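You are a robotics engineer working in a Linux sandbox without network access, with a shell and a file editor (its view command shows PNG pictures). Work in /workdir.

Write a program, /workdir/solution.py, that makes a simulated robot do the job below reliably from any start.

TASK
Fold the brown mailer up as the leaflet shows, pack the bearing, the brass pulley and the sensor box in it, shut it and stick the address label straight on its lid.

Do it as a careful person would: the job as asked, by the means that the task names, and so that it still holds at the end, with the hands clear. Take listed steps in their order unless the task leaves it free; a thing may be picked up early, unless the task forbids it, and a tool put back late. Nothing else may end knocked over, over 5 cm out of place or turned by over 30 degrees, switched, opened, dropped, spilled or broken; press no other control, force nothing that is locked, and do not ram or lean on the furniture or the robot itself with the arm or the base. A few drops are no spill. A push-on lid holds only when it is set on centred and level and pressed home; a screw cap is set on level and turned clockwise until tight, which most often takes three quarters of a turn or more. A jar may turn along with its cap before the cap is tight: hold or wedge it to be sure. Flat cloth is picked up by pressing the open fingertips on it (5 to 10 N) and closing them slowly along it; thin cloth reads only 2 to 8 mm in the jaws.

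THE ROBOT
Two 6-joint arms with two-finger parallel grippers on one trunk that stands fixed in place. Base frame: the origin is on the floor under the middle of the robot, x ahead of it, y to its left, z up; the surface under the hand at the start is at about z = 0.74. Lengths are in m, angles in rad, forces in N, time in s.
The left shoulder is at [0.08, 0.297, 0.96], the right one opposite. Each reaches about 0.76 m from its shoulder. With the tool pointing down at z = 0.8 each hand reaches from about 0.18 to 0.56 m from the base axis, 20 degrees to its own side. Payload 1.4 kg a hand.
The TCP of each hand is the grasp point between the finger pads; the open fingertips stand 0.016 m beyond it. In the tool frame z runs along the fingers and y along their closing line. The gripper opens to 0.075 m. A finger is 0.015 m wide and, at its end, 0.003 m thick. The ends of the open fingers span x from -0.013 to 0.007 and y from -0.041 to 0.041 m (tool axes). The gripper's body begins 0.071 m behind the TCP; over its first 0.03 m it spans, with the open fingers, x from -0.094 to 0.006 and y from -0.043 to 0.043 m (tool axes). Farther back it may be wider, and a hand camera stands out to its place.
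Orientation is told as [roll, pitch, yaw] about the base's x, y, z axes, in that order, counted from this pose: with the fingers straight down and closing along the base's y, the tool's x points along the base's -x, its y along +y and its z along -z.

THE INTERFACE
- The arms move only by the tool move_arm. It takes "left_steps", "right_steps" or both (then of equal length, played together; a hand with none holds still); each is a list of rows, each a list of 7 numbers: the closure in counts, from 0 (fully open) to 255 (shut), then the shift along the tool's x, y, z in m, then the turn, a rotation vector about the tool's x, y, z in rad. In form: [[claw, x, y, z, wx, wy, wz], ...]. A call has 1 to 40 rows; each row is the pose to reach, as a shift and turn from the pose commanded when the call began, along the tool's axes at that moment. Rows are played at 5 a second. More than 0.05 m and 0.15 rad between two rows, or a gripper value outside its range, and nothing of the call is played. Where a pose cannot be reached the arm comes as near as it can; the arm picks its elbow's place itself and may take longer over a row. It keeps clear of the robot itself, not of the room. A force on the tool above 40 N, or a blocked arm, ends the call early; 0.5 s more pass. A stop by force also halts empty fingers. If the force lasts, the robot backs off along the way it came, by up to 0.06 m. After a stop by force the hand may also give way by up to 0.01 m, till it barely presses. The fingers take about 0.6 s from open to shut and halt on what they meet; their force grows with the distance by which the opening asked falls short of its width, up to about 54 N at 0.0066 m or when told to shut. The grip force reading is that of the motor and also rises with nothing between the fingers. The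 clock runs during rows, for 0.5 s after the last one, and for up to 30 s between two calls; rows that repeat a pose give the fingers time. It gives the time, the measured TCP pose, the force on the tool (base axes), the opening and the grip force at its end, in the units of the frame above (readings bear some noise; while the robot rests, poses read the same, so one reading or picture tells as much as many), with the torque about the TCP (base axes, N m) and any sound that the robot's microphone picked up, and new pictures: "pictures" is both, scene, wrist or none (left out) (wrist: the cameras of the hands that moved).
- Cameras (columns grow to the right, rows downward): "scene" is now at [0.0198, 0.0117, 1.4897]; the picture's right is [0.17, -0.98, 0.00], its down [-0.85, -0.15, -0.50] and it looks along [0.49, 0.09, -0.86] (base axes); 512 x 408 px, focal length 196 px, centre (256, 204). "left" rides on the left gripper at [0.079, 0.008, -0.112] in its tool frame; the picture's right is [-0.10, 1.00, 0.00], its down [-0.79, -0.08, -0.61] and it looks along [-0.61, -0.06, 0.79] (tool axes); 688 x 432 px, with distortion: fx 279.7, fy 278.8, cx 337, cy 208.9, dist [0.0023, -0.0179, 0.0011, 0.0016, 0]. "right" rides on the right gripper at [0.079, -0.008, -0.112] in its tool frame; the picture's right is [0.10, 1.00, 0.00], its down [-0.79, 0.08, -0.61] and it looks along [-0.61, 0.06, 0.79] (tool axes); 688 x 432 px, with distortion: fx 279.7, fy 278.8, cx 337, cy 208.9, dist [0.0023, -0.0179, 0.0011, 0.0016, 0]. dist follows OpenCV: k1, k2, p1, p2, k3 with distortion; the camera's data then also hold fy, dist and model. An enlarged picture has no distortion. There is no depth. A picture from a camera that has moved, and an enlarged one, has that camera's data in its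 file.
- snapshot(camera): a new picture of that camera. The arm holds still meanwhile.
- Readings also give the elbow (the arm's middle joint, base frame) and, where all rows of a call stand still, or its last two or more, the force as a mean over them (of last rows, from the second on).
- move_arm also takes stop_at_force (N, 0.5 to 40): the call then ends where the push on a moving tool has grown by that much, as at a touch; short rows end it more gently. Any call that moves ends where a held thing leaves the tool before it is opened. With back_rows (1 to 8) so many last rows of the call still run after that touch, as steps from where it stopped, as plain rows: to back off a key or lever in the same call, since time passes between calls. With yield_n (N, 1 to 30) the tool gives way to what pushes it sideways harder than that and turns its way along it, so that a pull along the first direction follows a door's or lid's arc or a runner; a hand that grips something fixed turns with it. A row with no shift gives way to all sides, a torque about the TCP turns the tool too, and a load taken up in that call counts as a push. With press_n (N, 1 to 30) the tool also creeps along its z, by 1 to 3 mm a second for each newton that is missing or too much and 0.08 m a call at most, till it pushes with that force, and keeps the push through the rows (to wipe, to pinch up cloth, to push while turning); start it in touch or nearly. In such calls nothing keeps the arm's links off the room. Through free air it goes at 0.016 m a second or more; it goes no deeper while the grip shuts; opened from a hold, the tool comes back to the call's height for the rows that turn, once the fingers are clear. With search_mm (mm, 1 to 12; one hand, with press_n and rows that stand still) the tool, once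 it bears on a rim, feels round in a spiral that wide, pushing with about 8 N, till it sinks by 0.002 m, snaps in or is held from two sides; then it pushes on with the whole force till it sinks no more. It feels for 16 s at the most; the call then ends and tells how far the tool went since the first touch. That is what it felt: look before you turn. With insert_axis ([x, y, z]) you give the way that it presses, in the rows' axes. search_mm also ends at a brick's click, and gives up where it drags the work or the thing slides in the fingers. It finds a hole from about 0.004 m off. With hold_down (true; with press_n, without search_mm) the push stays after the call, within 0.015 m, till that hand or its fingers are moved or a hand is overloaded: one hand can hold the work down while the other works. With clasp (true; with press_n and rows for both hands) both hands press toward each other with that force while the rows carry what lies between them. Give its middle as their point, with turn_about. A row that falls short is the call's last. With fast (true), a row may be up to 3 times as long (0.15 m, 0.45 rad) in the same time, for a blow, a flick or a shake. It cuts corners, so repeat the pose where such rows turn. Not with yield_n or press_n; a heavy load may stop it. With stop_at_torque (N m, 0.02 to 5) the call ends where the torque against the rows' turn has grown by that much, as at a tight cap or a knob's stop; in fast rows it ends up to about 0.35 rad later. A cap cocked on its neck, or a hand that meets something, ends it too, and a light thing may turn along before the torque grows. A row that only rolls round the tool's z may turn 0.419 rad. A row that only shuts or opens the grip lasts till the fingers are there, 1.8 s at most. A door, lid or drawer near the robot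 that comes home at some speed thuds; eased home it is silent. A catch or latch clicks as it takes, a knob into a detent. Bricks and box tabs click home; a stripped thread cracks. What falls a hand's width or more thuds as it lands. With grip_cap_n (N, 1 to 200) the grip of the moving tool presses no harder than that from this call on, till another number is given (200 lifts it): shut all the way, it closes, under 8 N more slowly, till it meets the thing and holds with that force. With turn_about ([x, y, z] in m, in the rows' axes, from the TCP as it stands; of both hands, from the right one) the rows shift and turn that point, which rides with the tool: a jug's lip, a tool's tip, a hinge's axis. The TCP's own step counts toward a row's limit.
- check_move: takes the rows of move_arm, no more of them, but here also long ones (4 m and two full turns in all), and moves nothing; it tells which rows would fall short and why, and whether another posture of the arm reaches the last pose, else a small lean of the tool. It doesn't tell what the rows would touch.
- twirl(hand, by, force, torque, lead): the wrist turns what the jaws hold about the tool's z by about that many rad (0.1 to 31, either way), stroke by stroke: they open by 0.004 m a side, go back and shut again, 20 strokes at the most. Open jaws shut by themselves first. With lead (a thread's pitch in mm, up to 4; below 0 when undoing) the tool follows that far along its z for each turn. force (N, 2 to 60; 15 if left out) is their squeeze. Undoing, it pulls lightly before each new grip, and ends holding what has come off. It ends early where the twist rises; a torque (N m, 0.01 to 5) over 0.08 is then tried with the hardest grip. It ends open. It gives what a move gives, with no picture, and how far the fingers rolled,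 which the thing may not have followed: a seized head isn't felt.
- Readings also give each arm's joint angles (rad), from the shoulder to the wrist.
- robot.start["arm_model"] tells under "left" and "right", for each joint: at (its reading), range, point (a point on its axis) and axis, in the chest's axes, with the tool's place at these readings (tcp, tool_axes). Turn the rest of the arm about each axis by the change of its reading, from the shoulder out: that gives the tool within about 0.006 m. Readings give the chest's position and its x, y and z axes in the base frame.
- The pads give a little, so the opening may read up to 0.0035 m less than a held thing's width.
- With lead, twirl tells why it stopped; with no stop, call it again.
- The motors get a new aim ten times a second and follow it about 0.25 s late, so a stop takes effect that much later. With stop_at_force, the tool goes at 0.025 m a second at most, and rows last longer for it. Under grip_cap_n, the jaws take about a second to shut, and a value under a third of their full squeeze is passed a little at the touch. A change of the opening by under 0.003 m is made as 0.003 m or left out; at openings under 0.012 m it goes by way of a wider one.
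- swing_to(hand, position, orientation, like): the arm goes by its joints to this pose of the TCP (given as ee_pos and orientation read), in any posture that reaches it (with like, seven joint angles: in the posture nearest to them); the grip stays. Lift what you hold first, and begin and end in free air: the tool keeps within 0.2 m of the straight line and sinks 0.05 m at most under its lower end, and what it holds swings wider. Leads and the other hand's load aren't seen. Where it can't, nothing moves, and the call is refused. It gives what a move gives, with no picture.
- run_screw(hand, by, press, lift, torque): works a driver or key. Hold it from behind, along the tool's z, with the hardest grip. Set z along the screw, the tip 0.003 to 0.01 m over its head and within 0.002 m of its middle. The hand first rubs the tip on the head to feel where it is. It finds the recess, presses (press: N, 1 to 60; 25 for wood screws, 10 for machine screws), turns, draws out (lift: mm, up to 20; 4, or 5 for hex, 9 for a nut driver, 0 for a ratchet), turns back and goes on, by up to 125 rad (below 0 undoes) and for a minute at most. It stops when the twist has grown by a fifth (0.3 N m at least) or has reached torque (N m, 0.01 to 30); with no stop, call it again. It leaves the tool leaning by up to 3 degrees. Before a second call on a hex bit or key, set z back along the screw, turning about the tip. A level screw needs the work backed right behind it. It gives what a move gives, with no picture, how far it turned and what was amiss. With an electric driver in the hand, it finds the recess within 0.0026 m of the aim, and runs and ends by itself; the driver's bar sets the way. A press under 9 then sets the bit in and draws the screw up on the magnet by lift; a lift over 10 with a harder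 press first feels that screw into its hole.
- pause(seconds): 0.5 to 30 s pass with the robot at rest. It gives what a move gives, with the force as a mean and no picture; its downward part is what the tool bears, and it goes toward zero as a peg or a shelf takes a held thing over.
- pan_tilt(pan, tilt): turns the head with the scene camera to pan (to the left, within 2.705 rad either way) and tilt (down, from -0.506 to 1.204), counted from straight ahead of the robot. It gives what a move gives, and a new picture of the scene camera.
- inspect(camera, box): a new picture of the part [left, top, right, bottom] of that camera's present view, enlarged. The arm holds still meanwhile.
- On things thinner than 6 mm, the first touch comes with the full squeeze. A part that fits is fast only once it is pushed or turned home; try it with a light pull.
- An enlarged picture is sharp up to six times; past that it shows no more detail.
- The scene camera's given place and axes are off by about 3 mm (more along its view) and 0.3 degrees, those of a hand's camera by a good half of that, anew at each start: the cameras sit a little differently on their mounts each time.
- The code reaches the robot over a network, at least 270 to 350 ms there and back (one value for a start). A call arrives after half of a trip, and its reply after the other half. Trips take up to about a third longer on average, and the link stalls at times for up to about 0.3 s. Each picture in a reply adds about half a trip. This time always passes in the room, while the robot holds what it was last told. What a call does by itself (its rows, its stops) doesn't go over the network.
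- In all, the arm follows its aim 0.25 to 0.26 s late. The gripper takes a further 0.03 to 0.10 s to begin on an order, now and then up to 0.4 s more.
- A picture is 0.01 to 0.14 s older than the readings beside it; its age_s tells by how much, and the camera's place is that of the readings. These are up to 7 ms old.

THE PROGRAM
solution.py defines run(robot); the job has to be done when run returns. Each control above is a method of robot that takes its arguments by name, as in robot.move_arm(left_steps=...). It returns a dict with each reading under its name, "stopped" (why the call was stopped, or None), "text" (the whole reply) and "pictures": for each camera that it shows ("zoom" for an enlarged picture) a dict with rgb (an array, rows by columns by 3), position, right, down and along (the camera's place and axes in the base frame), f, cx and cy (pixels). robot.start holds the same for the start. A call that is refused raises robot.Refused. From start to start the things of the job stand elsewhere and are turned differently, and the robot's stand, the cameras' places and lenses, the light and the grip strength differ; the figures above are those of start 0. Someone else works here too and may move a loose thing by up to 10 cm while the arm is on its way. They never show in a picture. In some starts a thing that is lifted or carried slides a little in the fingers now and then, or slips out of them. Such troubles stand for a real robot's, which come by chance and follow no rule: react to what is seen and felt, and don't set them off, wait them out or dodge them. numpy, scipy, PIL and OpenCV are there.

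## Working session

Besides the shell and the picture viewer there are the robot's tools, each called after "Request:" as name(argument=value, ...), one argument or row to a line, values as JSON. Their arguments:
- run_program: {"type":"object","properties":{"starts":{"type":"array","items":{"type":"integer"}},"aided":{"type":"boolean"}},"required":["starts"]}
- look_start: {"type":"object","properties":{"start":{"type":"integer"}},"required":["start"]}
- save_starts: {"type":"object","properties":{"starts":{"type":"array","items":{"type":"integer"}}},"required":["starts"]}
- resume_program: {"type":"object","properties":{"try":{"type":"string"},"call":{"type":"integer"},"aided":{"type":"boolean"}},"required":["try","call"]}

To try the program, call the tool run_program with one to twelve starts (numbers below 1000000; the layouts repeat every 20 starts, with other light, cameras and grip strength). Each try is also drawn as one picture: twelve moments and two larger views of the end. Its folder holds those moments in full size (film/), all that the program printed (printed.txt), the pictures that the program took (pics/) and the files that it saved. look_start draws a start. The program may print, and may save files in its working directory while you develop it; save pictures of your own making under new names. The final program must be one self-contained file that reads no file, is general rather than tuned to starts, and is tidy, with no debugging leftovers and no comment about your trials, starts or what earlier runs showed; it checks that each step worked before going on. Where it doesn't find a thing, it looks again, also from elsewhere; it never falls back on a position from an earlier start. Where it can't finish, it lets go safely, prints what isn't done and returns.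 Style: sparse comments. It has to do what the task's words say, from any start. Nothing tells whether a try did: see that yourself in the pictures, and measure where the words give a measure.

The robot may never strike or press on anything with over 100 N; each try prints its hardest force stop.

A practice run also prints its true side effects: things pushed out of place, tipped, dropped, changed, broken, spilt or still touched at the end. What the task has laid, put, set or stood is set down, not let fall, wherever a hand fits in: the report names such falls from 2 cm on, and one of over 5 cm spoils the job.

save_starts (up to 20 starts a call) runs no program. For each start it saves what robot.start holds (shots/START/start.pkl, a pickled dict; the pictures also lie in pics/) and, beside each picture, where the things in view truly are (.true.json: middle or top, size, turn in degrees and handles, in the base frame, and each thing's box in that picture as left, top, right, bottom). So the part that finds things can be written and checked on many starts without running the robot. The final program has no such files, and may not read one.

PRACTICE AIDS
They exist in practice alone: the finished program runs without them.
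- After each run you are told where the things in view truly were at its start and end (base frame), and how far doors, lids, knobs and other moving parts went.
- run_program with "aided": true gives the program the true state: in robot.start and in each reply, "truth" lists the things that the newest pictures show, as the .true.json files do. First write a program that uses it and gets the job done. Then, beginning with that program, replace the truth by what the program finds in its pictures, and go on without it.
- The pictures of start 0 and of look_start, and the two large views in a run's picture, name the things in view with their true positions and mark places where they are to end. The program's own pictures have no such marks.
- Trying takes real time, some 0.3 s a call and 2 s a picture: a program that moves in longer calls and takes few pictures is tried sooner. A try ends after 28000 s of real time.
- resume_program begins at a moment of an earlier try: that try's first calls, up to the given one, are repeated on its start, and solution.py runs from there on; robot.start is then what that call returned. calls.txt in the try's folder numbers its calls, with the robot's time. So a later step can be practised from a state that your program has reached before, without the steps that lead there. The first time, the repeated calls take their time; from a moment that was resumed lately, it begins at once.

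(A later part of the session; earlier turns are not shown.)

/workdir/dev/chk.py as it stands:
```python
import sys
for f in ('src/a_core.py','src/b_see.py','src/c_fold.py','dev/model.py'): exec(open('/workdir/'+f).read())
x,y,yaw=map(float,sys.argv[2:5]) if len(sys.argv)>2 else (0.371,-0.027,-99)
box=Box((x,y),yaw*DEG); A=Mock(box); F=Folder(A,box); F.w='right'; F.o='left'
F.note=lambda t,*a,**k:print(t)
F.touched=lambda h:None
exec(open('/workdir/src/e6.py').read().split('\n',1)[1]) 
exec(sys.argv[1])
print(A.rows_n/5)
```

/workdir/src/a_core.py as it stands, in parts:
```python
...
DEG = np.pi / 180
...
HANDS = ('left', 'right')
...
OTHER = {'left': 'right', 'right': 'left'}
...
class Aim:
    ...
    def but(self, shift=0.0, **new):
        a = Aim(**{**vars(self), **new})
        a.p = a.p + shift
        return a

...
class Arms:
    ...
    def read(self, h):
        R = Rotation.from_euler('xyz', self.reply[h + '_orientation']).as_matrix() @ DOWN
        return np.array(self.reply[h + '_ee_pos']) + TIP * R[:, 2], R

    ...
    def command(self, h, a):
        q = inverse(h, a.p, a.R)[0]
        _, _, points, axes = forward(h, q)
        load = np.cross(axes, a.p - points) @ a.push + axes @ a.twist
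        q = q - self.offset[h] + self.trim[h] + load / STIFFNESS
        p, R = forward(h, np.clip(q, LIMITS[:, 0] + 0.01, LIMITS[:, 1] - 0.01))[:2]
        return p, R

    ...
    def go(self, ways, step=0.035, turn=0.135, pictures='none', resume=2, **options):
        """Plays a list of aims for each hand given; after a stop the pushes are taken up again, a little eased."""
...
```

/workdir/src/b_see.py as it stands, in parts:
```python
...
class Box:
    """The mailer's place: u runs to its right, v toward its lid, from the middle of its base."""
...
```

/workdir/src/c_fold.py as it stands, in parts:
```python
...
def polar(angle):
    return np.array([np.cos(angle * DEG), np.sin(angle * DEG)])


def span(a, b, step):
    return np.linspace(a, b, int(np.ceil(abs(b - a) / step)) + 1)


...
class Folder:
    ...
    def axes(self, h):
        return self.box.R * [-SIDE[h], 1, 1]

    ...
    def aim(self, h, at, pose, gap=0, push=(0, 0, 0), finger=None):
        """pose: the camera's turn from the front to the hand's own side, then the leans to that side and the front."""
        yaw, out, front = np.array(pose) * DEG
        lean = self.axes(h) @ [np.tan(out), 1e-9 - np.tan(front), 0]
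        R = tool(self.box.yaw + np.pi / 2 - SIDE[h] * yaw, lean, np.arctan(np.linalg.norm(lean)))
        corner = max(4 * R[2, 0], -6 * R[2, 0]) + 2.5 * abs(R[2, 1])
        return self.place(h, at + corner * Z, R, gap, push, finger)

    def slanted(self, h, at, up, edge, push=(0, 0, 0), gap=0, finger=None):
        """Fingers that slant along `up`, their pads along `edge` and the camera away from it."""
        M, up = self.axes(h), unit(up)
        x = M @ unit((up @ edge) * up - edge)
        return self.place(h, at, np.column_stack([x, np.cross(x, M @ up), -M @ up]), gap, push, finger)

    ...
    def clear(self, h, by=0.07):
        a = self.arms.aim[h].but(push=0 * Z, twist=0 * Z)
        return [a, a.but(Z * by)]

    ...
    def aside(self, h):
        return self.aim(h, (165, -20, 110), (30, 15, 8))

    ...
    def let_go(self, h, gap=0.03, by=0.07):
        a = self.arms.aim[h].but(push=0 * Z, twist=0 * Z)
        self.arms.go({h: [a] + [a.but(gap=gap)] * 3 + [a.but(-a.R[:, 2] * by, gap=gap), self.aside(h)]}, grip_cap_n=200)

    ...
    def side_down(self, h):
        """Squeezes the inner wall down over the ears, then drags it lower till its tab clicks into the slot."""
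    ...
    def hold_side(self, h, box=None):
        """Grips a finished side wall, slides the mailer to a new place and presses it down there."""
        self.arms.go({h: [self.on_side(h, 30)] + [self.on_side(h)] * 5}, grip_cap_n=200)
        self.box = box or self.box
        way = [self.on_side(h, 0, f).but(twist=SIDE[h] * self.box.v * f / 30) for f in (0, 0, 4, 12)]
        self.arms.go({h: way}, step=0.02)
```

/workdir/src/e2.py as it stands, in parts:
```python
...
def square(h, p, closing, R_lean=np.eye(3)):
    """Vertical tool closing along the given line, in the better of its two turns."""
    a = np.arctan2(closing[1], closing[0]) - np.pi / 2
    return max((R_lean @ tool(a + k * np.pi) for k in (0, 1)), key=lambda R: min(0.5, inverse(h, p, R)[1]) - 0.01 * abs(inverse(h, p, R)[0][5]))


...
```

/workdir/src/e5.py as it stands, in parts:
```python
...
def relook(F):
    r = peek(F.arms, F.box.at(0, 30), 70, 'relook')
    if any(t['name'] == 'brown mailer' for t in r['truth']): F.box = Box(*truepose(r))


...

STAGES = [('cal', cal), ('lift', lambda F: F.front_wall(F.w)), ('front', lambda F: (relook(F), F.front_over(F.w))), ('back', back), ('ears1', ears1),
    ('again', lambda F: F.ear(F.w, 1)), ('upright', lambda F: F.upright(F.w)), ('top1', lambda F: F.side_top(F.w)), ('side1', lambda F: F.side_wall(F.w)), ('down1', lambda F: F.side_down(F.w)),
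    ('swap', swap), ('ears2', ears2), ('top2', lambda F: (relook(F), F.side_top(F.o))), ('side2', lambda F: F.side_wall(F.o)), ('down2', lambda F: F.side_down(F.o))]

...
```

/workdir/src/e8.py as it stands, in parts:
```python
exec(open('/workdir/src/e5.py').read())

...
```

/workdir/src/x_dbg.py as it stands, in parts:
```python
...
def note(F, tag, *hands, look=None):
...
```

```bash
cd /workdir && python3 dev/opt2.py '
h="right"
for x0,y0 in ((0.405,0.0),(0.37,0.0),(0.37,0.08),(0.34,0.0),(0.37,-0.08)):
  F.box=Box((x0,y0),-90*DEG); print(x0,y0)
  for edge in (-1,1):
    for fr in (0,8):
      o=""
      for L in (40,50,60,70,80,90):
        up=np.array([np.sin(L*DEG),-np.tan(fr*DEG),np.cos(L*DEG)])
        m=min(reach(h,F.slanted(h,(u,v,108),up,edge*Z,gap=52)) for u,v in ((112,97),(110,60),(77,47),(55,53),(135,97)))
        q=inverse(h,*(lambda a:(a.p,a.R))(F.slanted(h,(55,53,108),up,edge*Z)))[0]
        o+=" | L%d %4d %s"%(L,m*100,np.round(q[3:]/DEG).astype(int))
      print("edge",edge,"fr",fr,o)
'
```

```text
0.405 0.0
edge -1 fr 0  | L40   18 [ 33  39 107] | L50   19 [ 25  49 107] | L60   17 [ 16  59 108] | L70    8 [  3  68 113] | L80  -20 [-24  77 130] | L90 -108 [-90  81 180]
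edge -1 fr 8  | L40  -10 [ 16  35 124] | L50   -8 [  6  45 123] | L60  -13 [ -7  55 126] | L70  -27 [-26  64 133] | L80  -57 [-55  70 151] | L90 -108 [-95  72 180]
edge 1 fr 0  | L40   61 [ 38  37 -62] | L50   67 [ 29  47 -62] | L60   49 [ 20  57 -61] | L70   31 [  6  67 -57] | L80   14 [-18  76 -43] | L90 -108 [-80  81   0]
edge 1 fr 8  | L40   85 [ 25  32 -47] | L50   71 [ 14  42 -48] | L60   52 [  1  52 -46] | L70   34 [-16  61 -40] | L80   18 [-44  68 -26] | L90    2 [-85  72   0]
0.37 0.0
edge -1 fr 0  | L40   16 [ 27  38 109] | L50   16 [ 19  49 108] | L60   14 [  9  58 110] | L70    4 [ -5  68 115] | L80  -25 [-34  77 133] | L90 -108 [-97  80 180]
edge -1 fr 8  | L40  -13 [ 11  35 126] | L50  -11 [  0  45 125] | L60  -16 [-14  54 127] | L70  -29 [-33  63 135] | L80  -60 [-64  69 152] | L90 -108 [-103   71  180]
edge 1 fr 0  | L40   73 [ 32  36 -60] | L50   67 [ 24  46 -60] | L60   49 [ 13  56 -59] | L70   31 [ -1  66 -54] | L80   14 [-27  75 -41] | L90 -108 [-87  80   0]
edge 1 fr 8  | L40   89 [ 20  31 -45] | L50   71 [  9  41 -46] | L60   53 [ -4  51 -44] | L70   35 [-22  60 -38] | L80   17 [-50  67 -25] | L90   -8 [-91  71   0]
0.37 0.08
edge -1 fr 0  | L40   -7 [ 21  35 122] | L50  -10 [  8  45 124] | L60  -18 [ -8  54 129] | L70  -35 [-29  61 138] | L80  -65 [-58  67 155] | L90 -108 [-93  69 180]
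edge -1 fr 8  | L40  -35 [  6  30 138] | L50  -36 [ -9  39 139] | L60  -43 [-26  47 143] | L70  -57 [-47  54 151] | L80  -80 [-72  58 164] | L90 -108 [-98  59 180]
edge 1 fr 0  | L40   75 [ 29  32 -49] | L50   72 [ 16  41 -48] | L60   54 [  1  50 -44] | L70   37 [-18  58 -36] | L80   21 [-46  65 -22] | L90    5 [-82  69   0]
edge 1 fr 8  | L40   97 [ 18  26 -35] | L50   80 [  4  35 -35] | L60   63 [-12  43 -32] | L70   47 [-32  50 -26] | L80   34 [-58  56 -15] | L90   -2 [-87  59   0]
0.34 0.0
edge -1 fr 0  | L40   13 [ 23  38 110] | L50   14 [ 14  48 110] | L60   11 [  3  58 111] | L70    1 [-12  68 117] | L80  -29 [-43  76 135] | L90 -108 [-104   79  180]
edge -1 fr 8  | L40  -16 [  7  34 127] | L50  -14 [ -5  44 126] | L60  -18 [-19  54 129] | L70  -32 [-40  62 137] | L80  -62 [-71  69 154] | L90 -108 [-110   70  180]
edge 1 fr 0  | L40   76 [ 28  35 -58] | L50   67 [ 19  45 -58] | L60   49 [  8  55 -57] | L70   31 [ -7  65 -52] | L80   14 [-34  74 -38] | L90 -108 [-92  79   0]
edge 1 fr 8  | L40   90 [ 16  30 -43] | L50   71 [  5  40 -44] | L60   53 [ -9  50 -42] | L70   35 [-27  59 -36] | L80   17 [-56  66 -23] | L90  -19 [-97  70   0]
0.37 -0.08
edge -1 fr 0  | L40   43 [38 40 93] | L50   50 [35 50 89] | L60   42 [34 60 85] | L70   24 [35 70 80] | L80  -11 [42 79 71] | L90  -77 [115  87   0]
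edge -1 fr 8  | L40   14 [ 21  39 110] | L50   21 [ 16  49 106] | L60   24 [ 10  60 104] | L70   22 [  2  70 105] | L80    4 [-18  79 115] | L90 -108 [-104   85  180]
edge 1 fr 0  | L40   49 [ 40  39 -74] | L50   38 [ 36  49 -77] | L60   24 [ 34  60 -81] | L70    1 [ 34  70 -86] | L80  -39 [ 40  80 -96] | L90 -108 [ 121   87 -180]
edge 1 fr 8  | L40   77 [ 26  36 -58] | L50   66 [ 20  47 -61] | L60   48 [ 13  57 -63] | L70   31 [  4  68 -62] | L80    6 [-15  78 -54] | L90 -108 [-92  85   0]
```

```bash
cd /workdir && cat >> src/c_fold.py <<'EOF'

    def by_wing(self, h, u, v, gap, push=(0, 0, 0), z=98):
        """The aim for jaws that come from the side, astride the upright lid."""
        return self.slanted(h, (u, 53.5 + v, z), (0.88, -0.03, 0.47), Z, push, gap)

    def hold_lid(self, h):
        way = [self.aside(h), self.by_wing(h, 160, 0, 40, z=130), self.by_wing(h, 130, 0, 40), self.by_wing(h, 62, 0, 40)]
        self.arms.go({h: way + [self.by_wing(h, 62, 0, 0)] * 6 + [self.by_wing(h, 62, 0, 0, (0, 0, -6))]}, grip_cap_n=200)

    def wing(self, h):
        """Sweeps a wing forward with one finger, then squeezes it flat on the lid."""
        def at(u, v, push=(0, 0), z=106):
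            return self.by_wing(h, u, v + 27, 54, (*push, 0), z)

        self.arms.go({h: [at(150, 20), at(113, 20), at(112, 0, (0, -1)), at(106, -17, (-1, -2)), at(95, -28, (-2.5, -1.5)),
                          at(78, -32, (-3.5, 0), 104), at(66, -30, (-4.5, 0.5), 101), at(58, -27, (-4.5, 0), 98)]})
        self.note('wing over', h, OTHER[h], look=(85, 50))
        self.arms.go({h: [self.by_wing(h, 58, 0, 25, (-3, 0, 0))] + [self.by_wing(h, 60, 0, 0)] * 6 + [self.by_wing(h, 60, 0, 0, (0, 0, -6))]}, grip_cap_n=200)
        self.note('wing squeezed', h, OTHER[h], look=(85, 50))

    def off_wing(self, h):
        return [self.by_wing(h, 62, 0, gap) for gap in (0, 20, 44, 44)] + [self.by_wing(h, u, 0, 44) for u in (85, 105, 150)]

    def on_lid(self, h, lid, along, over=0.0, gap=0, push=(0, 0), lean=None, finger=None):
        """The aim for jaws at the lid's far edge; `lid` is its slope, `along` and `over` count from its hinge."""
        t, n = np.array([0, *polar(180 - lid)]), np.array([0, *polar(90 - lid)])
        hand = t if lean is None else np.array([0, *polar(90 + lean)])
        return self.slanted(h, (25, 53, 54.5) + along * t + over * n, hand + 0.85 * X, -X, push[0] * t + push[1] * n, gap, finger)

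    def shut(self, h):
        """Folds the tuck flap flat, lowers the lid by it and lets the flap spring out behind the front wall."""
        A, o = self.arms, OTHER[h]

        def over(t, r=36, force=0.0):
            (a, b), f = r * polar(-t) + 3 * polar(90 - t), force * polar(-90 - t)
            return self.on_lid(h, 89, 100 + a, b, 56, f, finger=-Y)

        start = over(-25, 38)
        A.go({h: [self.aside(h).but(Z * 0.06), start.but(self.axes(h) @ [0.07, 0, 0.05]), start]
              + [over(t, 36, np.interp(t, (0, 20, 95), (0, 3, 7))) for t in span(0, 96, 16)]})
        self.note('flap over', h, o, look=(0, 50))
        A.go({o: self.off_wing(o) + [self.aside(o)]})
        self.note('other off', h, o, look=(0, 50))
        A.go({h: [self.on_lid(h, 89, along, -gap / 2 + 2, gap, (-f, 0)) for along, gap, f in
                  ((92, 40, 8), (84, 32, 9), (78, 24, 8), (78, 10, 5))] + [self.on_lid(h, 89, 78, -2, 0, (-3, 0))] * 5}, grip_cap_n=200)
        self.note('flap squeezed', h, look=(0, 50))
        way = [self.on_lid(h, t, 78, -2, 0, (-1, (t - 90) / 24)) for t in span(80, 17, 10)]
        A.go({h: way + way[-1:]})
        self.note('lowered', h, look=(0, 0))
        A.go({h: [self.on_lid(h, 17, 78, 1.3, gap, (0, -3), lean, Y) for lean, gap in ((68, 12), (55, 19), (40, 28), (20, 42), (8, 56))]})
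        self.note('unrolled', h, look=(0, 0))
        A.go({h: [self.on_lid(h, t, 78, 1.3, 56, (0, -f), 8, Y) for t, f in ((10, 5), (4, 7), (0, 9), (-1, 10), (-1, 10))]})
        self.note('home', h, look=(0, 0))
        A.go({h: self.clear(h) + [self.aside(h)]})
        self.note('off', h, look=(0, 0))
EOF
cat > /tmp/c.py <<'EOF'
base=dict(front=89,back=89,rfe=90,lfe=90,rbe=90,lbe=90,rout=90,lout=90,rtop=85,ltop=85,rin=95,lin=95)
A.ang=dict(base); A.aim={h:F.aside(h) for h in HANDS}; A.sent={h:A.command(h,A.aim[h]) for h in HANDS}
A.skip=('rwing','lid')
F.hold_lid('right'); A.skip=('lwing','lid'); F.wing('left'); A.skip=('rwing','lid')
A.go({'right':F.off_wing('right')}); F.wing('right'); A.go({'right':F.off_wing('right')})
A.ang.update(rwing=90,lwing=170); A.skip=('lid','flap','lwing','rwing')
F.shut('right')
EOF
python3 dev/chk.py "exec(open('/tmp/c.py').read())" 0.385 0.0 -90
```

```text
  23 rows: r box 4 f1+1/flap@16 | r reach 45 
  18 rows: hands 106 f0-1/f0-1@17 | l box 21 body/flap@17 | l reach 45 
wing over
   9 rows: hands 107 f0-1/f0-1@0 | l box 2 f1-1/flap@2
wing squeezed
   9 rows: hands 110 f0-1/f0-1@4 | r box 4 f1+1/flap@0 | r reach 45 
  10 rows: hands 106 f0-1/f0+1@9 | r box 21 body/flap@9 | r reach 45 
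wing over
   9 rows: hands 106 f0-1/f0-1@0 | r box 2 f1-1/flap@2
wing squeezed
   9 rows: hands 109 f0-1/f0-1@0 | r box 3 f1-1/flap@0 | r reach 45 
  29 rows: hands 87 f0-1/f0-1@28 | r reach 29 
flap over
  19 rows: hands 88 f0-1/f0+1@4 | l reach 45 
other off
   9 rows: hands 77 body/f3-1@2
flap squeezed
  18 rows: hands 76 body/f3-1@0 | r box 12 f1+1/front@16 | r reach -28  | r x 113 
lowered
  10 rows: hands 70 body/f2-1@9 | r box 2 f0+1/front@6 | r reach -13  | r x 131 
unrolled
   5 rows: hands 65 body/f2-1@0 | r box 22 f0+1/front@0
home
  13 rows: hands 76 body/f2-1@2 | r box 23 f0+1/front@2
off
50.6
```

```bash
cd /workdir && python3 dev/opt2.py '
h="right"
for x0,y0 in ((0.385,0.0),(0.42,0.0),(0.42,-0.08),(0.42,0.08),(0.45,-0.05)):
  F.box=Box((x0,y0),-90*DEG); print(x0,y0)
  for sl in (30,40,50,60,70):
      o=""
      for lid in (89,60,35,17):
        t=np.array([0,*polar(180-lid)])
        a=F.slanted(h,(15,53,54.5)+78*t,t+np.tan(sl*DEG)*X,-X)
        q=inverse(h,a.p,a.R)[0]
        o+=" | %d: %4d %s x%d"%(lid,reach(h,a)*100,np.round(q[3:]/DEG).astype(int),1000*np.vstack(list(v for k,v in hand_parts(h,a).items() if k!="fore"))[:,0].min())
      print("sl",sl,o)
'
```

```text
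0.385 0.0
sl 30  | 89:   69 [ 46  25 -55] x367 | 60:   88 [  1   4 -54] x224 | 35:   48 [-47 -17 -61] x141 | 17:   -4 [-90 -28 -73] x107
sl 40  | 89:   89 [ 36  34 -55] x361 | 60:   77 [-10  15 -56] x223 | 35:   38 [-58  -3 -64] x143 | 17:  -22 [-101  -13  -76] x111
sl 50  | 89:   77 [ 25  44 -54] x354 | 60:   68 [-20  28 -57] x225 | 35:   33 [-68  12 -67] x150 | 17:  -36 [-109    4  -78] x120
sl 60  | 89:   60 [ 12  53 -52] x347 | 60:   62 [-31  40 -57] x231 | 35:   18 [-78  28 -68] x163 | 17:  -43 [-113   21  -78] x134
sl 70  | 89:   44 [ -5  62 -45] x337 | 60:   60 [-44  52 -55] x240 | 35:    4 [-85  43 -67] x180 | 17:  -45 [-114   38  -79] x155
0.42 0.0
sl 30  | 89:   46 [ 52  25 -57] x403 | 60:  100 [  3   7 -57] x256 | 35:   57 [-45 -12 -64] x171 | 17:    1 [-87 -22 -75] x135
sl 40  | 89:   64 [ 42  35 -57] x397 | 60:   89 [ -7  18 -59] x256 | 35:   49 [-55   2 -67] x174 | 17:  -13 [-96  -7 -77] x140
sl 50  | 89:   75 [ 31  44 -57] x390 | 60:   82 [-16  30 -60] x259 | 35:   42 [-64  17 -69] x182 | 17:  -23 [-102    9  -79] x150
sl 60  | 89:   59 [ 19  54 -54] x383 | 60:   77 [-26  42 -60] x266 | 35:   29 [-71  32 -69] x196 | 17:  -29 [-105   26  -79] x167
sl 70  | 89:   42 [  2  63 -48] x374 | 60:   59 [-39  54 -57] x274 | 35:   17 [-78  46 -69] x214 | 17:  -30 [-105   42  -79] x189
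0.42 -0.08
sl 30  | 89:   62 [ 52  28 -67] x408 | 60:   81 [  2  14 -65] x252 | 35:   33 [-52  -2 -70] x161 | 17:  -27 [-104  -11  -78] x124
sl 40  | 89:   73 [ 46  38 -69] x405 | 60:   75 [ -5  26 -68] x254 | 35:   29 [-60  14 -73] x166 | 17:  -39 [-111    7  -80] x130
sl 50  | 89:   69 [ 40  48 -70] x403 | 60:   71 [-11  39 -70] x259 | 35:   28 [-66  30 -75] x177 | 17:  -44 [-114   25  -82] x143
sl 60  | 89:   51 [ 34  58 -71] x401 | 60:   62 [-17  52 -72] x269 | 35:   31 [-70  46 -77] x192 | 17:  -42 [-112   43  -83] x163
sl 70  | 89:   33 [ 26  69 -71] x399 | 60:   40 [-23  65 -72] x280 | 35:   26 [-73  61 -78] x213 | 17:  -35 [-109   59  -84] x188
0.42 0.08
sl 30  | 89:   16 [ 59  23 -49] x401 | 60:  116 [  7   1 -50] x262 | 35:   86 [-36 -19 -59] x179 | 17:   28 [-72 -30 -73] x144
sl 40  | 89:   39 [ 43  31 -48] x393 | 60:  112 [ -4  11 -52] x261 | 35:   71 [-47  -7 -63] x182 | 17:   12 [-81 -16 -75] x149
sl 50  | 89:   61 [ 28  40 -46] x385 | 60:  101 [-16  22 -53] x264 | 35:   54 [-57   7 -64] x190 | 17:    0 [-88  -1 -77] x160
sl 60  | 89:   68 [ 11  49 -42] x377 | 60:   94 [-28  33 -52] x269 | 35:   38 [-66  20 -65] x202 | 17:   -8 [-93  14 -77] x175
sl 70  | 89:   54 [ -9  57 -35] x368 | 60:   76 [-42  44 -49] x278 | 35:   24 [-74  34 -65] x219 | 17:  -13 [-96  30 -77] x194
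0.45 -0.05
sl 30  | 89:   38 [ 58  27 -64] x437 | 60:   94 [  4  12 -64] x283 | 35:   51 [-48  -3 -69] x192 | 17:   -7 [-92 -11 -78] x154
sl 40  | 89:   53 [ 50  37 -66] x432 | 60:   90 [ -3  25 -66] x284 | 35:   46 [-55  12 -72] x197 | 17:  -18 [-99   5 -80] x161
sl 50  | 89:   66 [ 42  47 -66] x428 | 60:   86 [-10  37 -68] x289 | 35:   45 [-61  27 -74] x208 | 17:  -24 [-102   22  -81] x174
sl 60  | 89:   53 [ 33  57 -66] x424 | 60:   67 [-17  50 -68] x297 | 35:   38 [-66  42 -75] x223 | 17:  -24 [-102   39  -82] x193
sl 70  | 89:   35 [ 22  68 -63] x418 | 60:   46 [-26  62 -67] x307 | 35:   31 [-70  57 -74] x243 | 17:  -21 [-101   54  -82] x217
```

```bash
cd /workdir && python3 - <<'EOF'
s=open('src/c_fold.py').read()
s=s.replace('''        way = [self.on_lid(h, t, 78, -2, 0, (-1, (t - 90) / 24)) for t in span(80, 17, 10)]
        A.go({h: way + way[-1:]})
        self.note('lowered', h, look=(0, 0))
        A.go({h: [self.on_lid(h, 17, 78, 1.3, gap, (0, -3), lean, Y) for lean, gap in ((68, 12), (55, 19), (40, 28), (20, 42), (8, 56))]})
        self.note('unrolled', h, look=(0, 0))
''','''        way = [self.on_lid(h, t, 78, -2, 0, (-1, (t - 90) / 24)) for t in span(80, 37, 10)]
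        A.go({h: way + way[-1:]})
        self.note('lowered', h, look=(0, 0))
        A.go({h: [self.on_lid(h, t, 78, 1.3, gap, (0, -3), lean, Y) for t, lean, gap in
                  ((31, 52, 11), (26, 48, 15), (21, 45, 18), (15, 42, 21), (15, 42, 21))]})
        self.note('entered', h, look=(0, 0))
        A.go({h: [self.on_lid(h, t, 78, 1.3, gap, (0, -3.5), lean, Y) for t, lean, gap in ((14, 30, 31), (13, 15, 44), (12, 8, 56))]})
        self.note('unrolled', h, look=(0, 0))
''')
open('src/c_fold.py','w').write(s)
s=open('src/e5.py').read()
s=s.replace('''STAGES = [''','''def lid0(F):
    F.arms.go({F.o: F.clear(F.o, 0.06) + [F.aside(F.o)]})
    F.hold_side(F.w, Box((0.415, 0.02), -90 * DEG)); F.let_go(F.w); relook(F)


def wings(F):
    A, h, o = F.arms, F.w, F.o
    F.hold_lid(h); F.note('lid held', h, look=(0, 50)); F.wing(o)
    A.go({h: F.off_wing(h)}); F.wing(h)
    A.go({h: F.off_wing(h)}); F.note('off', h, o, look=(0, 50))


STAGES = [''').replace('''F.side_down(F.o))]''','''F.side_down(F.o)),
    ('lid0', lid0), ('wings', wings), ('shut', lambda F: F.shut(F.w))]''')
open('src/e5.py','w').write(s)
EOF
python3 dev/chk.py "exec(open('/tmp/c.py').read())" 0.415 0.02 -90 | tail -16; ./mk e5
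```

```text
flap over
  19 rows: hands 88 f0-1/f0+1@4 | l reach 45 
other off
   9 rows: hands 77 body/f3+1@2
flap squeezed
  13 rows: hands 76 body/f3+1@0
lowered
   5 rows: hands 115 f3-1/f3-1@4 | r box 9 f0+1/front@4 | r reach 48 
entered
   5 rows: hands 67 body/f2-1@4 | r box 2 f0+1/front@2
unrolled
   5 rows: hands 65 body/f2-1@0 | r box 22 f0+1/front@0
home
  13 rows: hands 76 body/f2-1@2 | r box 23 f0+1/front@2
off
50.5
smoke ok: == after shut call 196 real 11
```

Request:
resume_program(
  try="062_start1",
  call=140,
  aided=true,
)

```text
start 1: the program ran to its end; ended at 404 s after 39 calls; force stops 0; side effects: none; picture: runs/063_start1/film.png
truly, at the start (base frame, m): brown mailer middle [0.371, -0.027, 0.741], turned -99.0 degrees; bearing middle [0.399, 0.262, 0.749], turned -117.0 degrees; brown mailer inside top [0.375, -0.028, 0.743], turned -99.0 degrees; brass pulley middle [0.486, 0.278, 0.753], turned -111.0 degrees; sensor box middle [0.547, 0.114, 0.753], turned 149.0 degrees; address label middle [0.46, -0.329, 0.815], turned -91.0 degrees; brown mailer right front ear middle [0.278, -0.121, 0.741], turned to -0.0 degrees (shut 90.0, open 0.0); brown mailer right outer wall middle [0.353, -0.141, 0.741], turned to -0.0 degrees (shut 90.0, open 0.0); brown mailer right wall top middle [0.348, -0.17, 0.741], turned to -0.0 degrees (shut 90.0, open 0.0); brown mailer front wall middle [0.294, -0.015, 0.741], turned to 0.0 degrees (shut 90.0, open 0.0); brown mailer right inner wall middle [0.343, -0.199, 0.741], turned to -0.0 degrees (shut 90.0, open 0.0); brown mailer right back ear middle [0.43, -0.145, 0.741], turned to 0.0 degrees (shut 90.0, open 0.0); brown mailer left front ear middle [0.313, 0.091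, 0.741], turned to -0.0 degrees (shut 90.0, open 0.0); brown mailer back wall middle [0.448, -0.04, 0.741], turned to -0.0 degrees (shut 90.0, open 0.0); brown mailer left inner wall middle [0.399, 0.144, 0.741], turned to -0.0 degrees (shut 90.0, open 0.0); brown mailer left wall top middle [0.394, 0.116, 0.741], turned to -0.0 degrees (shut 90.0, open 0.0)
truly, at the end (base frame, m): brown mailer middle [0.311, 0.016, 0.741], turned -130.0 degrees; bearing middle [0.399, 0.262, 0.749], turned -117.0 degrees; brown mailer inside top [0.314, 0.013, 0.743], turned -130.0 degrees; brass pulley middle [0.486, 0.278, 0.753], turned -111.0 degrees; sensor box middle [0.561, 0.112, 0.753], turned 155.0 degrees; address label middle [0.46, -0.331, 0.815], turned -91.0 degrees; brown mailer left wall top middle [0.366, 0.081, 0.795], turned to 84.5 degrees (shut 90.0, open 0.0); brown mailer left lid wing middle [0.358, 0.072, 0.813], turned to 103.2 degrees (shut 90.0, open 0.0); brown mailer left front ear middle [0.344, 0.1, 0.767], turned to 89.4 degrees (shut 90.0, open 0.0); brown mailer left outer wall middle [0.368, 0.084, 0.768], turned to 89.5 degrees (shut 90.0, open 0.0); brown mailer left inner wall middle [0.364, 0.078, 0.769], turned to 94.6 degrees (shut 90.0, open 0.0); brown mailer right lid wing middle [0.259, -0.065, 0.828], turned to -4.4 degrees (shut 90.0, open 0.0); brown mailer back wall middle [0.35, -0.017, 0.768], turned to 91.4 degrees (shut 90.0, open 0.0); brown mailer lid middle [0.32, 0.008, 0.827], turned to 48.6 degrees (shut 90.0, open 0.0); brown mailer right wall top middle [0.256, -0.049, 0.795], turned to 86.0 degrees (shut 90.0, open 0.0); brown mailer tuck flap middle [0.276, 0.046, 0.87], turned to 10.5 degrees (shut 90.0, open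 0.0)
truly, parts that move: brown mailer right front ear turns from 90 (shut) to 0 (open) degrees: -0 at the start, -0 to 89.8 on the way, 89.4 at the end; brown mailer right outer wall turns from 90 (shut) to 0 (open) degrees: -0 at the start, -0 to 90.4 on the way, 89.5 at the end; brown mailer right wall top turns from 90 (shut) to 0 (open) degrees: -0 at the start, -0 to 87.3 on the way, 86 at the end; brown mailer front wall turns from 90 (shut) to 0 (open) degrees: 0 at the start, 0 to 89.5 on the way, 89.5 at the end; brown mailer right inner wall turns from 90 (shut) to 0 (open) degrees: -0 at the start, -0 to 95.7 on the way, 93.2 at the end; brown mailer right back ear turns from 90 (shut) to 0 (open) degrees: 0 at the start, 0 to 0 on the way, 0 at the end; brown mailer left front ear turns from 90 (shut) to 0 (open) degrees: -0 at the start, -0 to 90.6 on the way, 89.4 at the end; brown mailer back wall turns from 90 (shut) to 0 (open) degrees: -0 at the start, -0 to 91.5 on the way, 91.4 at the end
```

```bash
cd /workdir && ./lg 063; ./wz 063 s 5 0.6 -15:
```

```text
## 063_start1
resumed down2 mismatch 0.0003 322.0 322.0
 relook lfe=89 liw=95 low=90 lwt=84 rfe=89 riw=93 rlw=3.8 row=90 rwt=86 | [0.408, 0.015, 0.741] yaw -90.0 tilt 0 (fw 89.4) (L 89.4)
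== after lid0 call 147 real 74
148 [342] lid held: r [62 54 97] err [0 1 2] gap 2 F [ 0 -2 8]
 bw=89.5 lwt=84 rfe=89 riw=93 rlw=3.6 row=90 rwt=86 | [0.405, 0.016, 0.742] yaw -91.0 tilt 0 (fw 89.4) (L 90.0)
150 [348] wing over: l [ 46 47 104] err [-12 -6 7] gap 54 F [ 1 -1 -1] r [62 53 97] err [0 0 2] gap 2 F [-1 0 7]
 lbe=89 liw=95 llw=139 lwt=84 riw=93 rlw=3.2 row=90 rwt=86 | [0.405, 0.015, 0.742] yaw -91.0 tilt 0 (bw 89.4) (L 90.0)
152 [351] wing squeezed: l [51 46 99] err [-9 -8 2] gap 6 F [-2 3 9] r [62 53 97] err [0 0 2] gap 2 F [-1 -1 6]
 lbe=89 liw=95 llw=172 lwt=84 riw=93 rlw=2.4 row=90 rwt=86 | [0.404, 0.015, 0.742] yaw -90.0 tilt 1 (bw 89.4) (L 90.0)
155 [358] wing over: r [ 41 48 107] err [-17 -5 12] gap 54 F [ 1 -4 0] l [52 47 99] err [-8 -7 2] gap 6 F [-2 2 6]
 lbe=89 liw=95 llw=172 low=90 lwt=84 riw=93 rlw=-4.1 rwt=86 | [0.409, 0.013, 0.742] yaw -87.0 tilt 0 (bw 89.4) (L 90.6)
157 [361] wing squeezed: r [ 48 56 103] err [-12 2 8] gap 2 F [-4 3 7] l [51 44 99] err [-9 -9 2] gap 6 F [-2 0 7]
 lbe=89 liw=95 llw=172 low=90 lwt=84 riw=93 rwt=86 | [0.406, 0.013, 0.741] yaw -89.0 tilt 0 (bw 90.0) (L 91.1)
159 [365] off: r [125 44 106] err [-25 -9 11] gap 44 F [-6 1 0] l [51 45 99] err [-9 -9 2] gap 6 F [0 0 7]
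 lbe=89 liw=95 llw=172 low=90 lwt=84 row=90 rwt=86 | [0.407, 0.013, 0.742] yaw -88.0 tilt 0 (bw 90.0) (L 91.1)
== after wings call 161 real 166
162 [373] flap over: r [ 24 76 169] err [-1 33 18] gap 55 F [0 3 8] l [51 44 98] err [-9 -9 2] gap 6 F [0 0 6]
 bw=90.2 lbe=89 lfe=89 liw=95 llw=172 low=90 lwt=84 tf=27 | [0.407, 0.014, 0.742] yaw -89.0 tilt 0 (fw 89.4) (L 92.3)
164 [379] other off: r [ 40 47 135] err [ 15 4 -15] gap 56 F [0 1 1] l [165 -19 112] err [0 1 1] gap 0 F [ 0 -4 -1]
 bw=90.8 lfe=89 liw=95 llw=104 low=90 lwt=84 lid=2.2 rwt=86 tf=11 | [0.385, 0.021, 0.742] yaw -114.0 tilt 0 (fw 89.4) (L 92.9)
166 [383] flap squeezed: r [ 32 40 114] err [ 7 -9 -15] gap 0 F [ 0 -2 0]
 bw=90.8 lfe=89 liw=95 llw=103 low=90 lwt=84 rwt=86 tf=11 | [0.371, 0.024, 0.741] yaw -118.0 tilt 0 (fw 89.4) (L 92.3)
168 [387] lowered: r [ 19 -15 99] err [-6 -5 2] gap 0 F [0 1 3]
 bw=91.4 fw=90 llw=103 lwt=84 lid=47 riw=93 row=90 rwt=86 tf=9 | [0.361, 0.008, 0.742] yaw -127.0 tilt 0 (L 131.8)
170 [389] entered: r [ 20 -23 80] err [-5 7 14] gap 20 F [ 2 -1 6]
 bw=91.5 fw=90 llw=103 lid=58 rfe=89 riw=93 rlw=-11 row=90 rwt=86 tf=11 | [0.359, 0.01, 0.741] yaw -127.0 tilt 0 (L 144.1)
172 [392] unrolled: r [ 16 -39 77] err [-9 11 12] gap 56 F [0 0 7]
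 bw=91.5 lbe=89 liw=95 llw=103 lwt=84 lid=61 riw=93 rlw=-13 rwt=86 tf=11 | [0.319, 0.017, 0.741] yaw -129.0 tilt 0 (L 145.3)
174 [394] home: r [ 15 -45 63] err [-10 8 16] gap 56 F [ 1 1 16]
 bw=91.5 lbe=89 liw=95 llw=103 low=90 lwt=84 lid=87 riw=93 rlw=-34 rwt=86 | [0.319, 0.017, 0.741] yaw -129.0 tilt 0
176 [399] off: r [163 -21 110] err [-2 -1 2] gap 0 F [ 0 -1 1]
 bw=91.4 lbe=90 lfe=89 liw=95 llw=103 low=90 lwt=84 lid=49 rlw=-4.4 rwt=86 | [0.311, 0.016, 0.741] yaw -130.0 tilt 0 (fw 89.4) (L 132.7)
== after shut call 178 real 257
```

View /tmp/m.png

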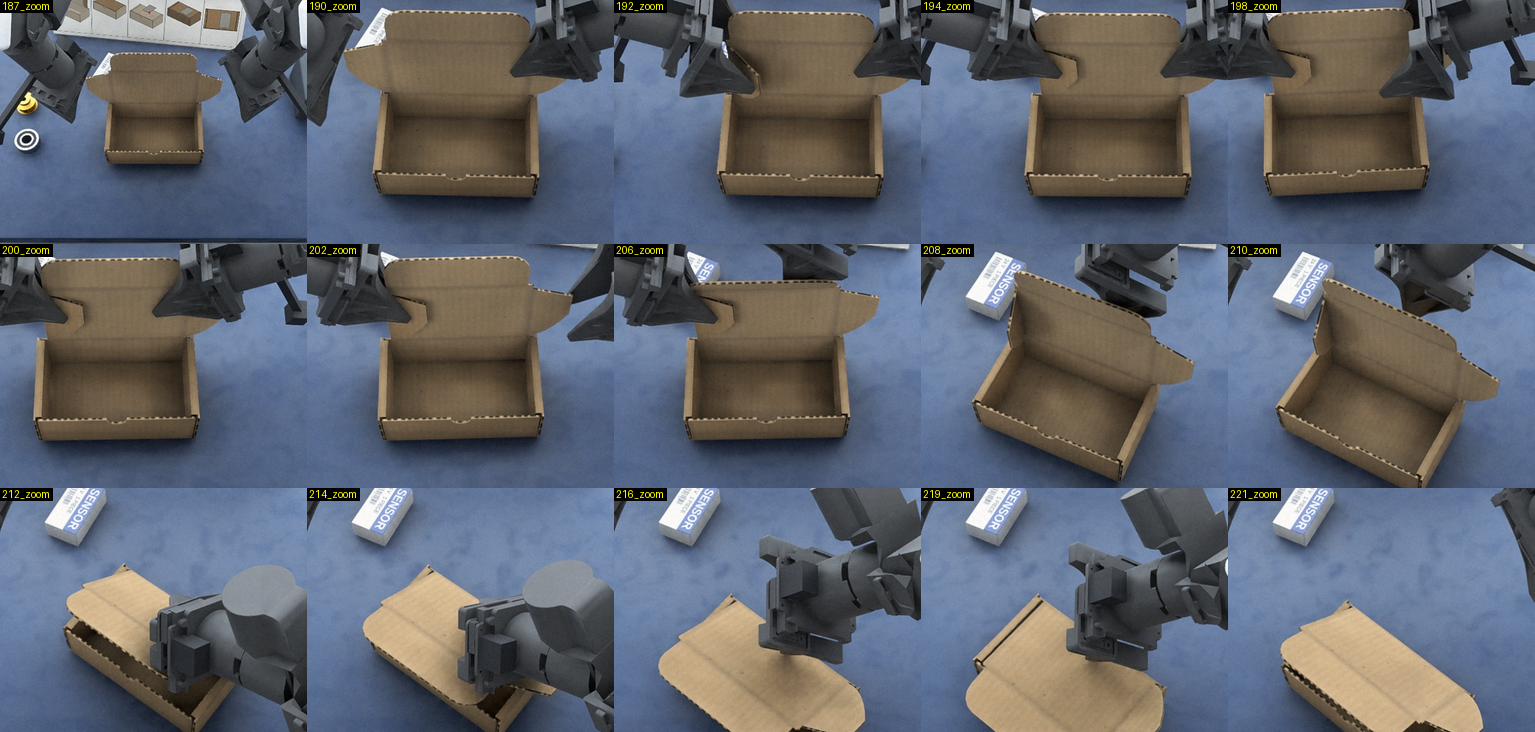

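```bash
cd /workdir && python3 - <<'EOF'
s=open('src/c_fold.py').read()
i=s.index('    def by_wing(self')
j=s.index('        way = [self.on_lid(h, t, 78, -2, 0, (-1, (t - 90) / 24))')
s=s[:i]+'''    def by_wing(self, h, u, v, gap, push=(0, 0, 0), z=110):
        """The aim for jaws that come from the side, astride the upright lid; the left ones pass under the tuck flap."""
        up, edge = ((0.83, 0.03, 0.56), -Z) if h == 'left' else ((0.76, -0.03, 0.65), Z)
        return self.slanted(h, (u, 53 + v, z), up, edge, push, gap)

    def hold_lid(self, h):
        way = [self.aside(h), self.by_wing(h, 150, 0, 44, z=150), self.by_wing(h, 125, 0, 44), self.by_wing(h, 56, 0, 44)]
        self.arms.go({h: way + [self.by_wing(h, 56, 0, 0)] * 6 + [self.by_wing(h, 56, 0, 0, (0, 0, -7))]}, grip_cap_n=200)

    def wing(self, h):
        """Sweeps a wing forward with one finger, then squeezes it so far that it springs back square."""
        def at(u, v, push=(0, 0)):
            return self.by_wing(h, u, v + 27, 54, (*push, 0))

        A = self.arms
        A.go({h: [self.by_wing(h, 145, 0, 54, z=125), at(145, 22), at(113, 20), at(112, 0, (0, -1)), at(106, -17, (-1, -1.5)),
                  at(95, -28, (-1.5, -1)), at(78, -32, (-2, 0)), at(64, -31, (-2, 0.5)), at(52, -27, (-2, 0))]})
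        self.note('wing over', h, OTHER[h], look=(85, 50))
        A.go({h: [self.by_wing(h, 51, -7, 17, (-1, 0, 0))] * 5}, grip_cap_n=200)
        self.note('wing squeezed', h, OTHER[h], look=(85, 50))
        A.go({h: [self.by_wing(h, u, -8, 44, z=z) for u, z in ((52, 110), (56, 110), (85, 110), (110, 125))] + [self.aside(h)]})
        self.note('wing free', h, OTHER[h], look=(85, 50))

    def on_lid(self, h, lid, along, over=0.0, gap=0, push=(0, 0), lean=None, finger=None):
        """The aim for jaws at the lid's far edge; `lid` is its slope, `along` and `over` count from its hinge."""
        t, n = np.array([0, *polar(180 - lid)]), np.array([0, *polar(90 - lid)])
        hand = t if lean is None else np.array([0, *polar(90 + lean)])
        return self.slanted(h, (20, 52.3, 54.5) + along * t + over * n, hand + 0.85 * X, -X, push[0] * t + push[1] * n, gap, finger)

    def squeeze_flap(self, h):
        way = [self.on_lid(h, 89, along, 1.5, gap, (-f, 0), finger=Y) for along, gap, f in ((92, 38, 9), (84, 32, 10), (78, 24, 9), (78, 10, 5))]
        self.arms.go({h: way + [self.on_lid(h, 89, 78, -2, 0, (-3, 0))] * 5}, grip_cap_n=200)
        self.note('flap squeezed', h, look=(0, 50))

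    def flap(self, h):
        """Pushes the tuck flap over with one finger while the other hand holds the lid."""
        A, o = self.arms, OTHER[h]
        start = self.on_lid(h, 89, 132, 18, 50, finger=-Y)
        A.go({h: [self.aside(h).but(Z * 0.09), start.but(self.axes(h) @ [0.07, 0, 0.04]), start]})
        held, way, hold = A.aim[o], [], []
        for up, front, down, push in ((32, 2, 0, 2), (32, 12, 0, 5), (30, 20, 1, 6.5), (26, 27, 2.5, 6.5), (18, 34, 5, 5.5), (7, 37, 7.5, 3), (-4, 36, 9, 0.5)):
            way += [self.on_lid(h, 89, 100 + up, -front, 50, (-down, -push), finger=-Y)] * 2
            hold += [held.but(push=held.push + self.box.v * push / 2)] * 2
        A.go({h: way[:8], o: hold[:8]})
        self.note('flap half', h, o, look=(0, 50))
        A.go({h: way[8:], o: hold[8:]})
        self.note('flap over', h, o, look=(0, 50))
        self.squeeze_flap(h)
        A.go({h: [self.on_lid(h, 89, along, 1.5, gap, (-f, 0), finger=Y) for along, gap, f in
                  ((78, 12, 0), (80, 36, 0), (92, 40, 0), (108, 30, 0), (108, 11, 0), (103, 11, 0), (100, 11, 2), (100, 11, 6))]})
        self.note('flap free', h, o, look=(0, 50))

    def shut(self, h):
        """Grips the folded tuck flap, lowers the lid by it and lets the flap spring out behind the front wall."""
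        A = self.arms
        A.go({h: [self.on_lid(h, 89, along, 1.5, gap, finger=Y) for along, gap in ((100, 11), (110, 11), (110, 38), (110, 38), (98, 38))]})
        self.squeeze_flap(h)
'''+s[j:]
s=s.replace("self.on_lid(h, t, 78, 1.3, 56, (0, -f), 8, Y)","self.on_lid(h, t, 78, 1.3, 56, (0, -f), 8, Y)")
open('src/c_fold.py','w').write(s)
s=open('src/e5.py').read()
i=s.index('def wings(F):'); j=s.index('STAGES = [')
s=s[:i]+'''def wing1(F):
    F.hold_lid('left'); F.note('lid held', 'left'); F.wing('right')


def wing2(F):
    F.arms.go({'left': [F.by_wing('left', 56, 0, gap) for gap in (0, 30, 44, 44)]}); F.wing('left')


'''+s[j:]
s=s.replace("('wings', wings),","('wing1', wing1), ('flap', lambda F: F.flap('right')), ('wing2', wing2),")
open('src/e5.py','w').write(s)
EOF
cat > /tmp/c.py <<'EOF'
base=dict(front=89,back=89,rfe=90,lfe=90,rbe=90,lbe=90,rout=90,lout=90,rtop=85,ltop=85,rin=95,lin=95)
A.ang=dict(base); A.aim={h:F.aside(h) for h in HANDS}; A.sent={h:A.command(h,A.aim[h]) for h in HANDS}
A.skip=('lwing','lid')
F.hold_lid('left'); A.skip=('rwing','lid'); F.wing('right'); A.ang.update(rwing=90); A.skip=('flap','lid','lwing'); F.flap('right')
A.ang.update(flap=105); A.skip=('lwing','lid')
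A.go({'left': [F.by_wing('left', 56, 0, gap) for gap in (0, 30, 44, 44)]}); F.wing('left')
A.skip=('lid','flap','lwing','rwing')
F.shut('right')
EOF
python3 dev/chk.py "exec(open('/tmp/c.py').read())" 0.408 0.015 -90; ./mk e5
```

```text
  30 rows: l box 20 f1-1/flap@22 | l reach 29 
  18 rows: hands 101 f0+1/f0-1@17 | r box 11 body/flap@17
wing over
   5 rows: hands 100 f0+1/f0-1@0 | r box -1 f2-1/flap@0
wing squeezed
  13 rows: hands 101 f0+1/f0+1@0 | r box 11 f2-1/flap@0
wing free
  15 rows: hands 92 cam/f3-1@14 | r reach 23 
   8 rows: hands 88 cam/f3-1@6 | l reach 30  | r reach 39 
flap half
   6 rows: hands 65 cam/f3-1@4 | l reach 30 
flap over
   9 rows: hands 63 cam/f3+1@0 | r box 23 f3-1/rwing@2
flap squeezed
   8 rows: hands 63 cam/f3-1@2 | r box 23 f3-1/rwing@0
flap free
   5 rows: hands 68 cam/f3-1@0 | l box 15 f1+1/flap@2 | l reach 32 
  12 rows: hands 65 cam/f3+1@11 | l box 12 f1+1/flap@11 | l reach 30 
wing over
   5 rows: hands 64 cam/f3-1@0 | l box 11 f1+1/flap@0 | l reach 29 
wing squeezed
  21 rows: hands 65 cam/f3-1@0 | l box 12 f1+1/flap@0 | l reach 29 
wing free
   6 rows: hands 89 body/f3-1@5
  10 rows: hands 74 body/f3-1@4
flap squeezed
  13 rows: hands 73 body/f3-1@0 | r reach 48 
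lowered
   5 rows: hands 112 f3-1/f3-1@4 | r box 9 f0+1/front@4 | r reach 46 
entered
   5 rows: hands 62 body/f2-1@4 | r box 3 f0+1/front@2
unrolled
   5 rows: hands 54 body/f2-1@4 | r box 23 f0+1/front@0
home
  13 rows: hands 54 body/f2-1@0 | r box 24 f0+1/front@2
off
60.4
smoke ok: == after shut call 205 real 14
```

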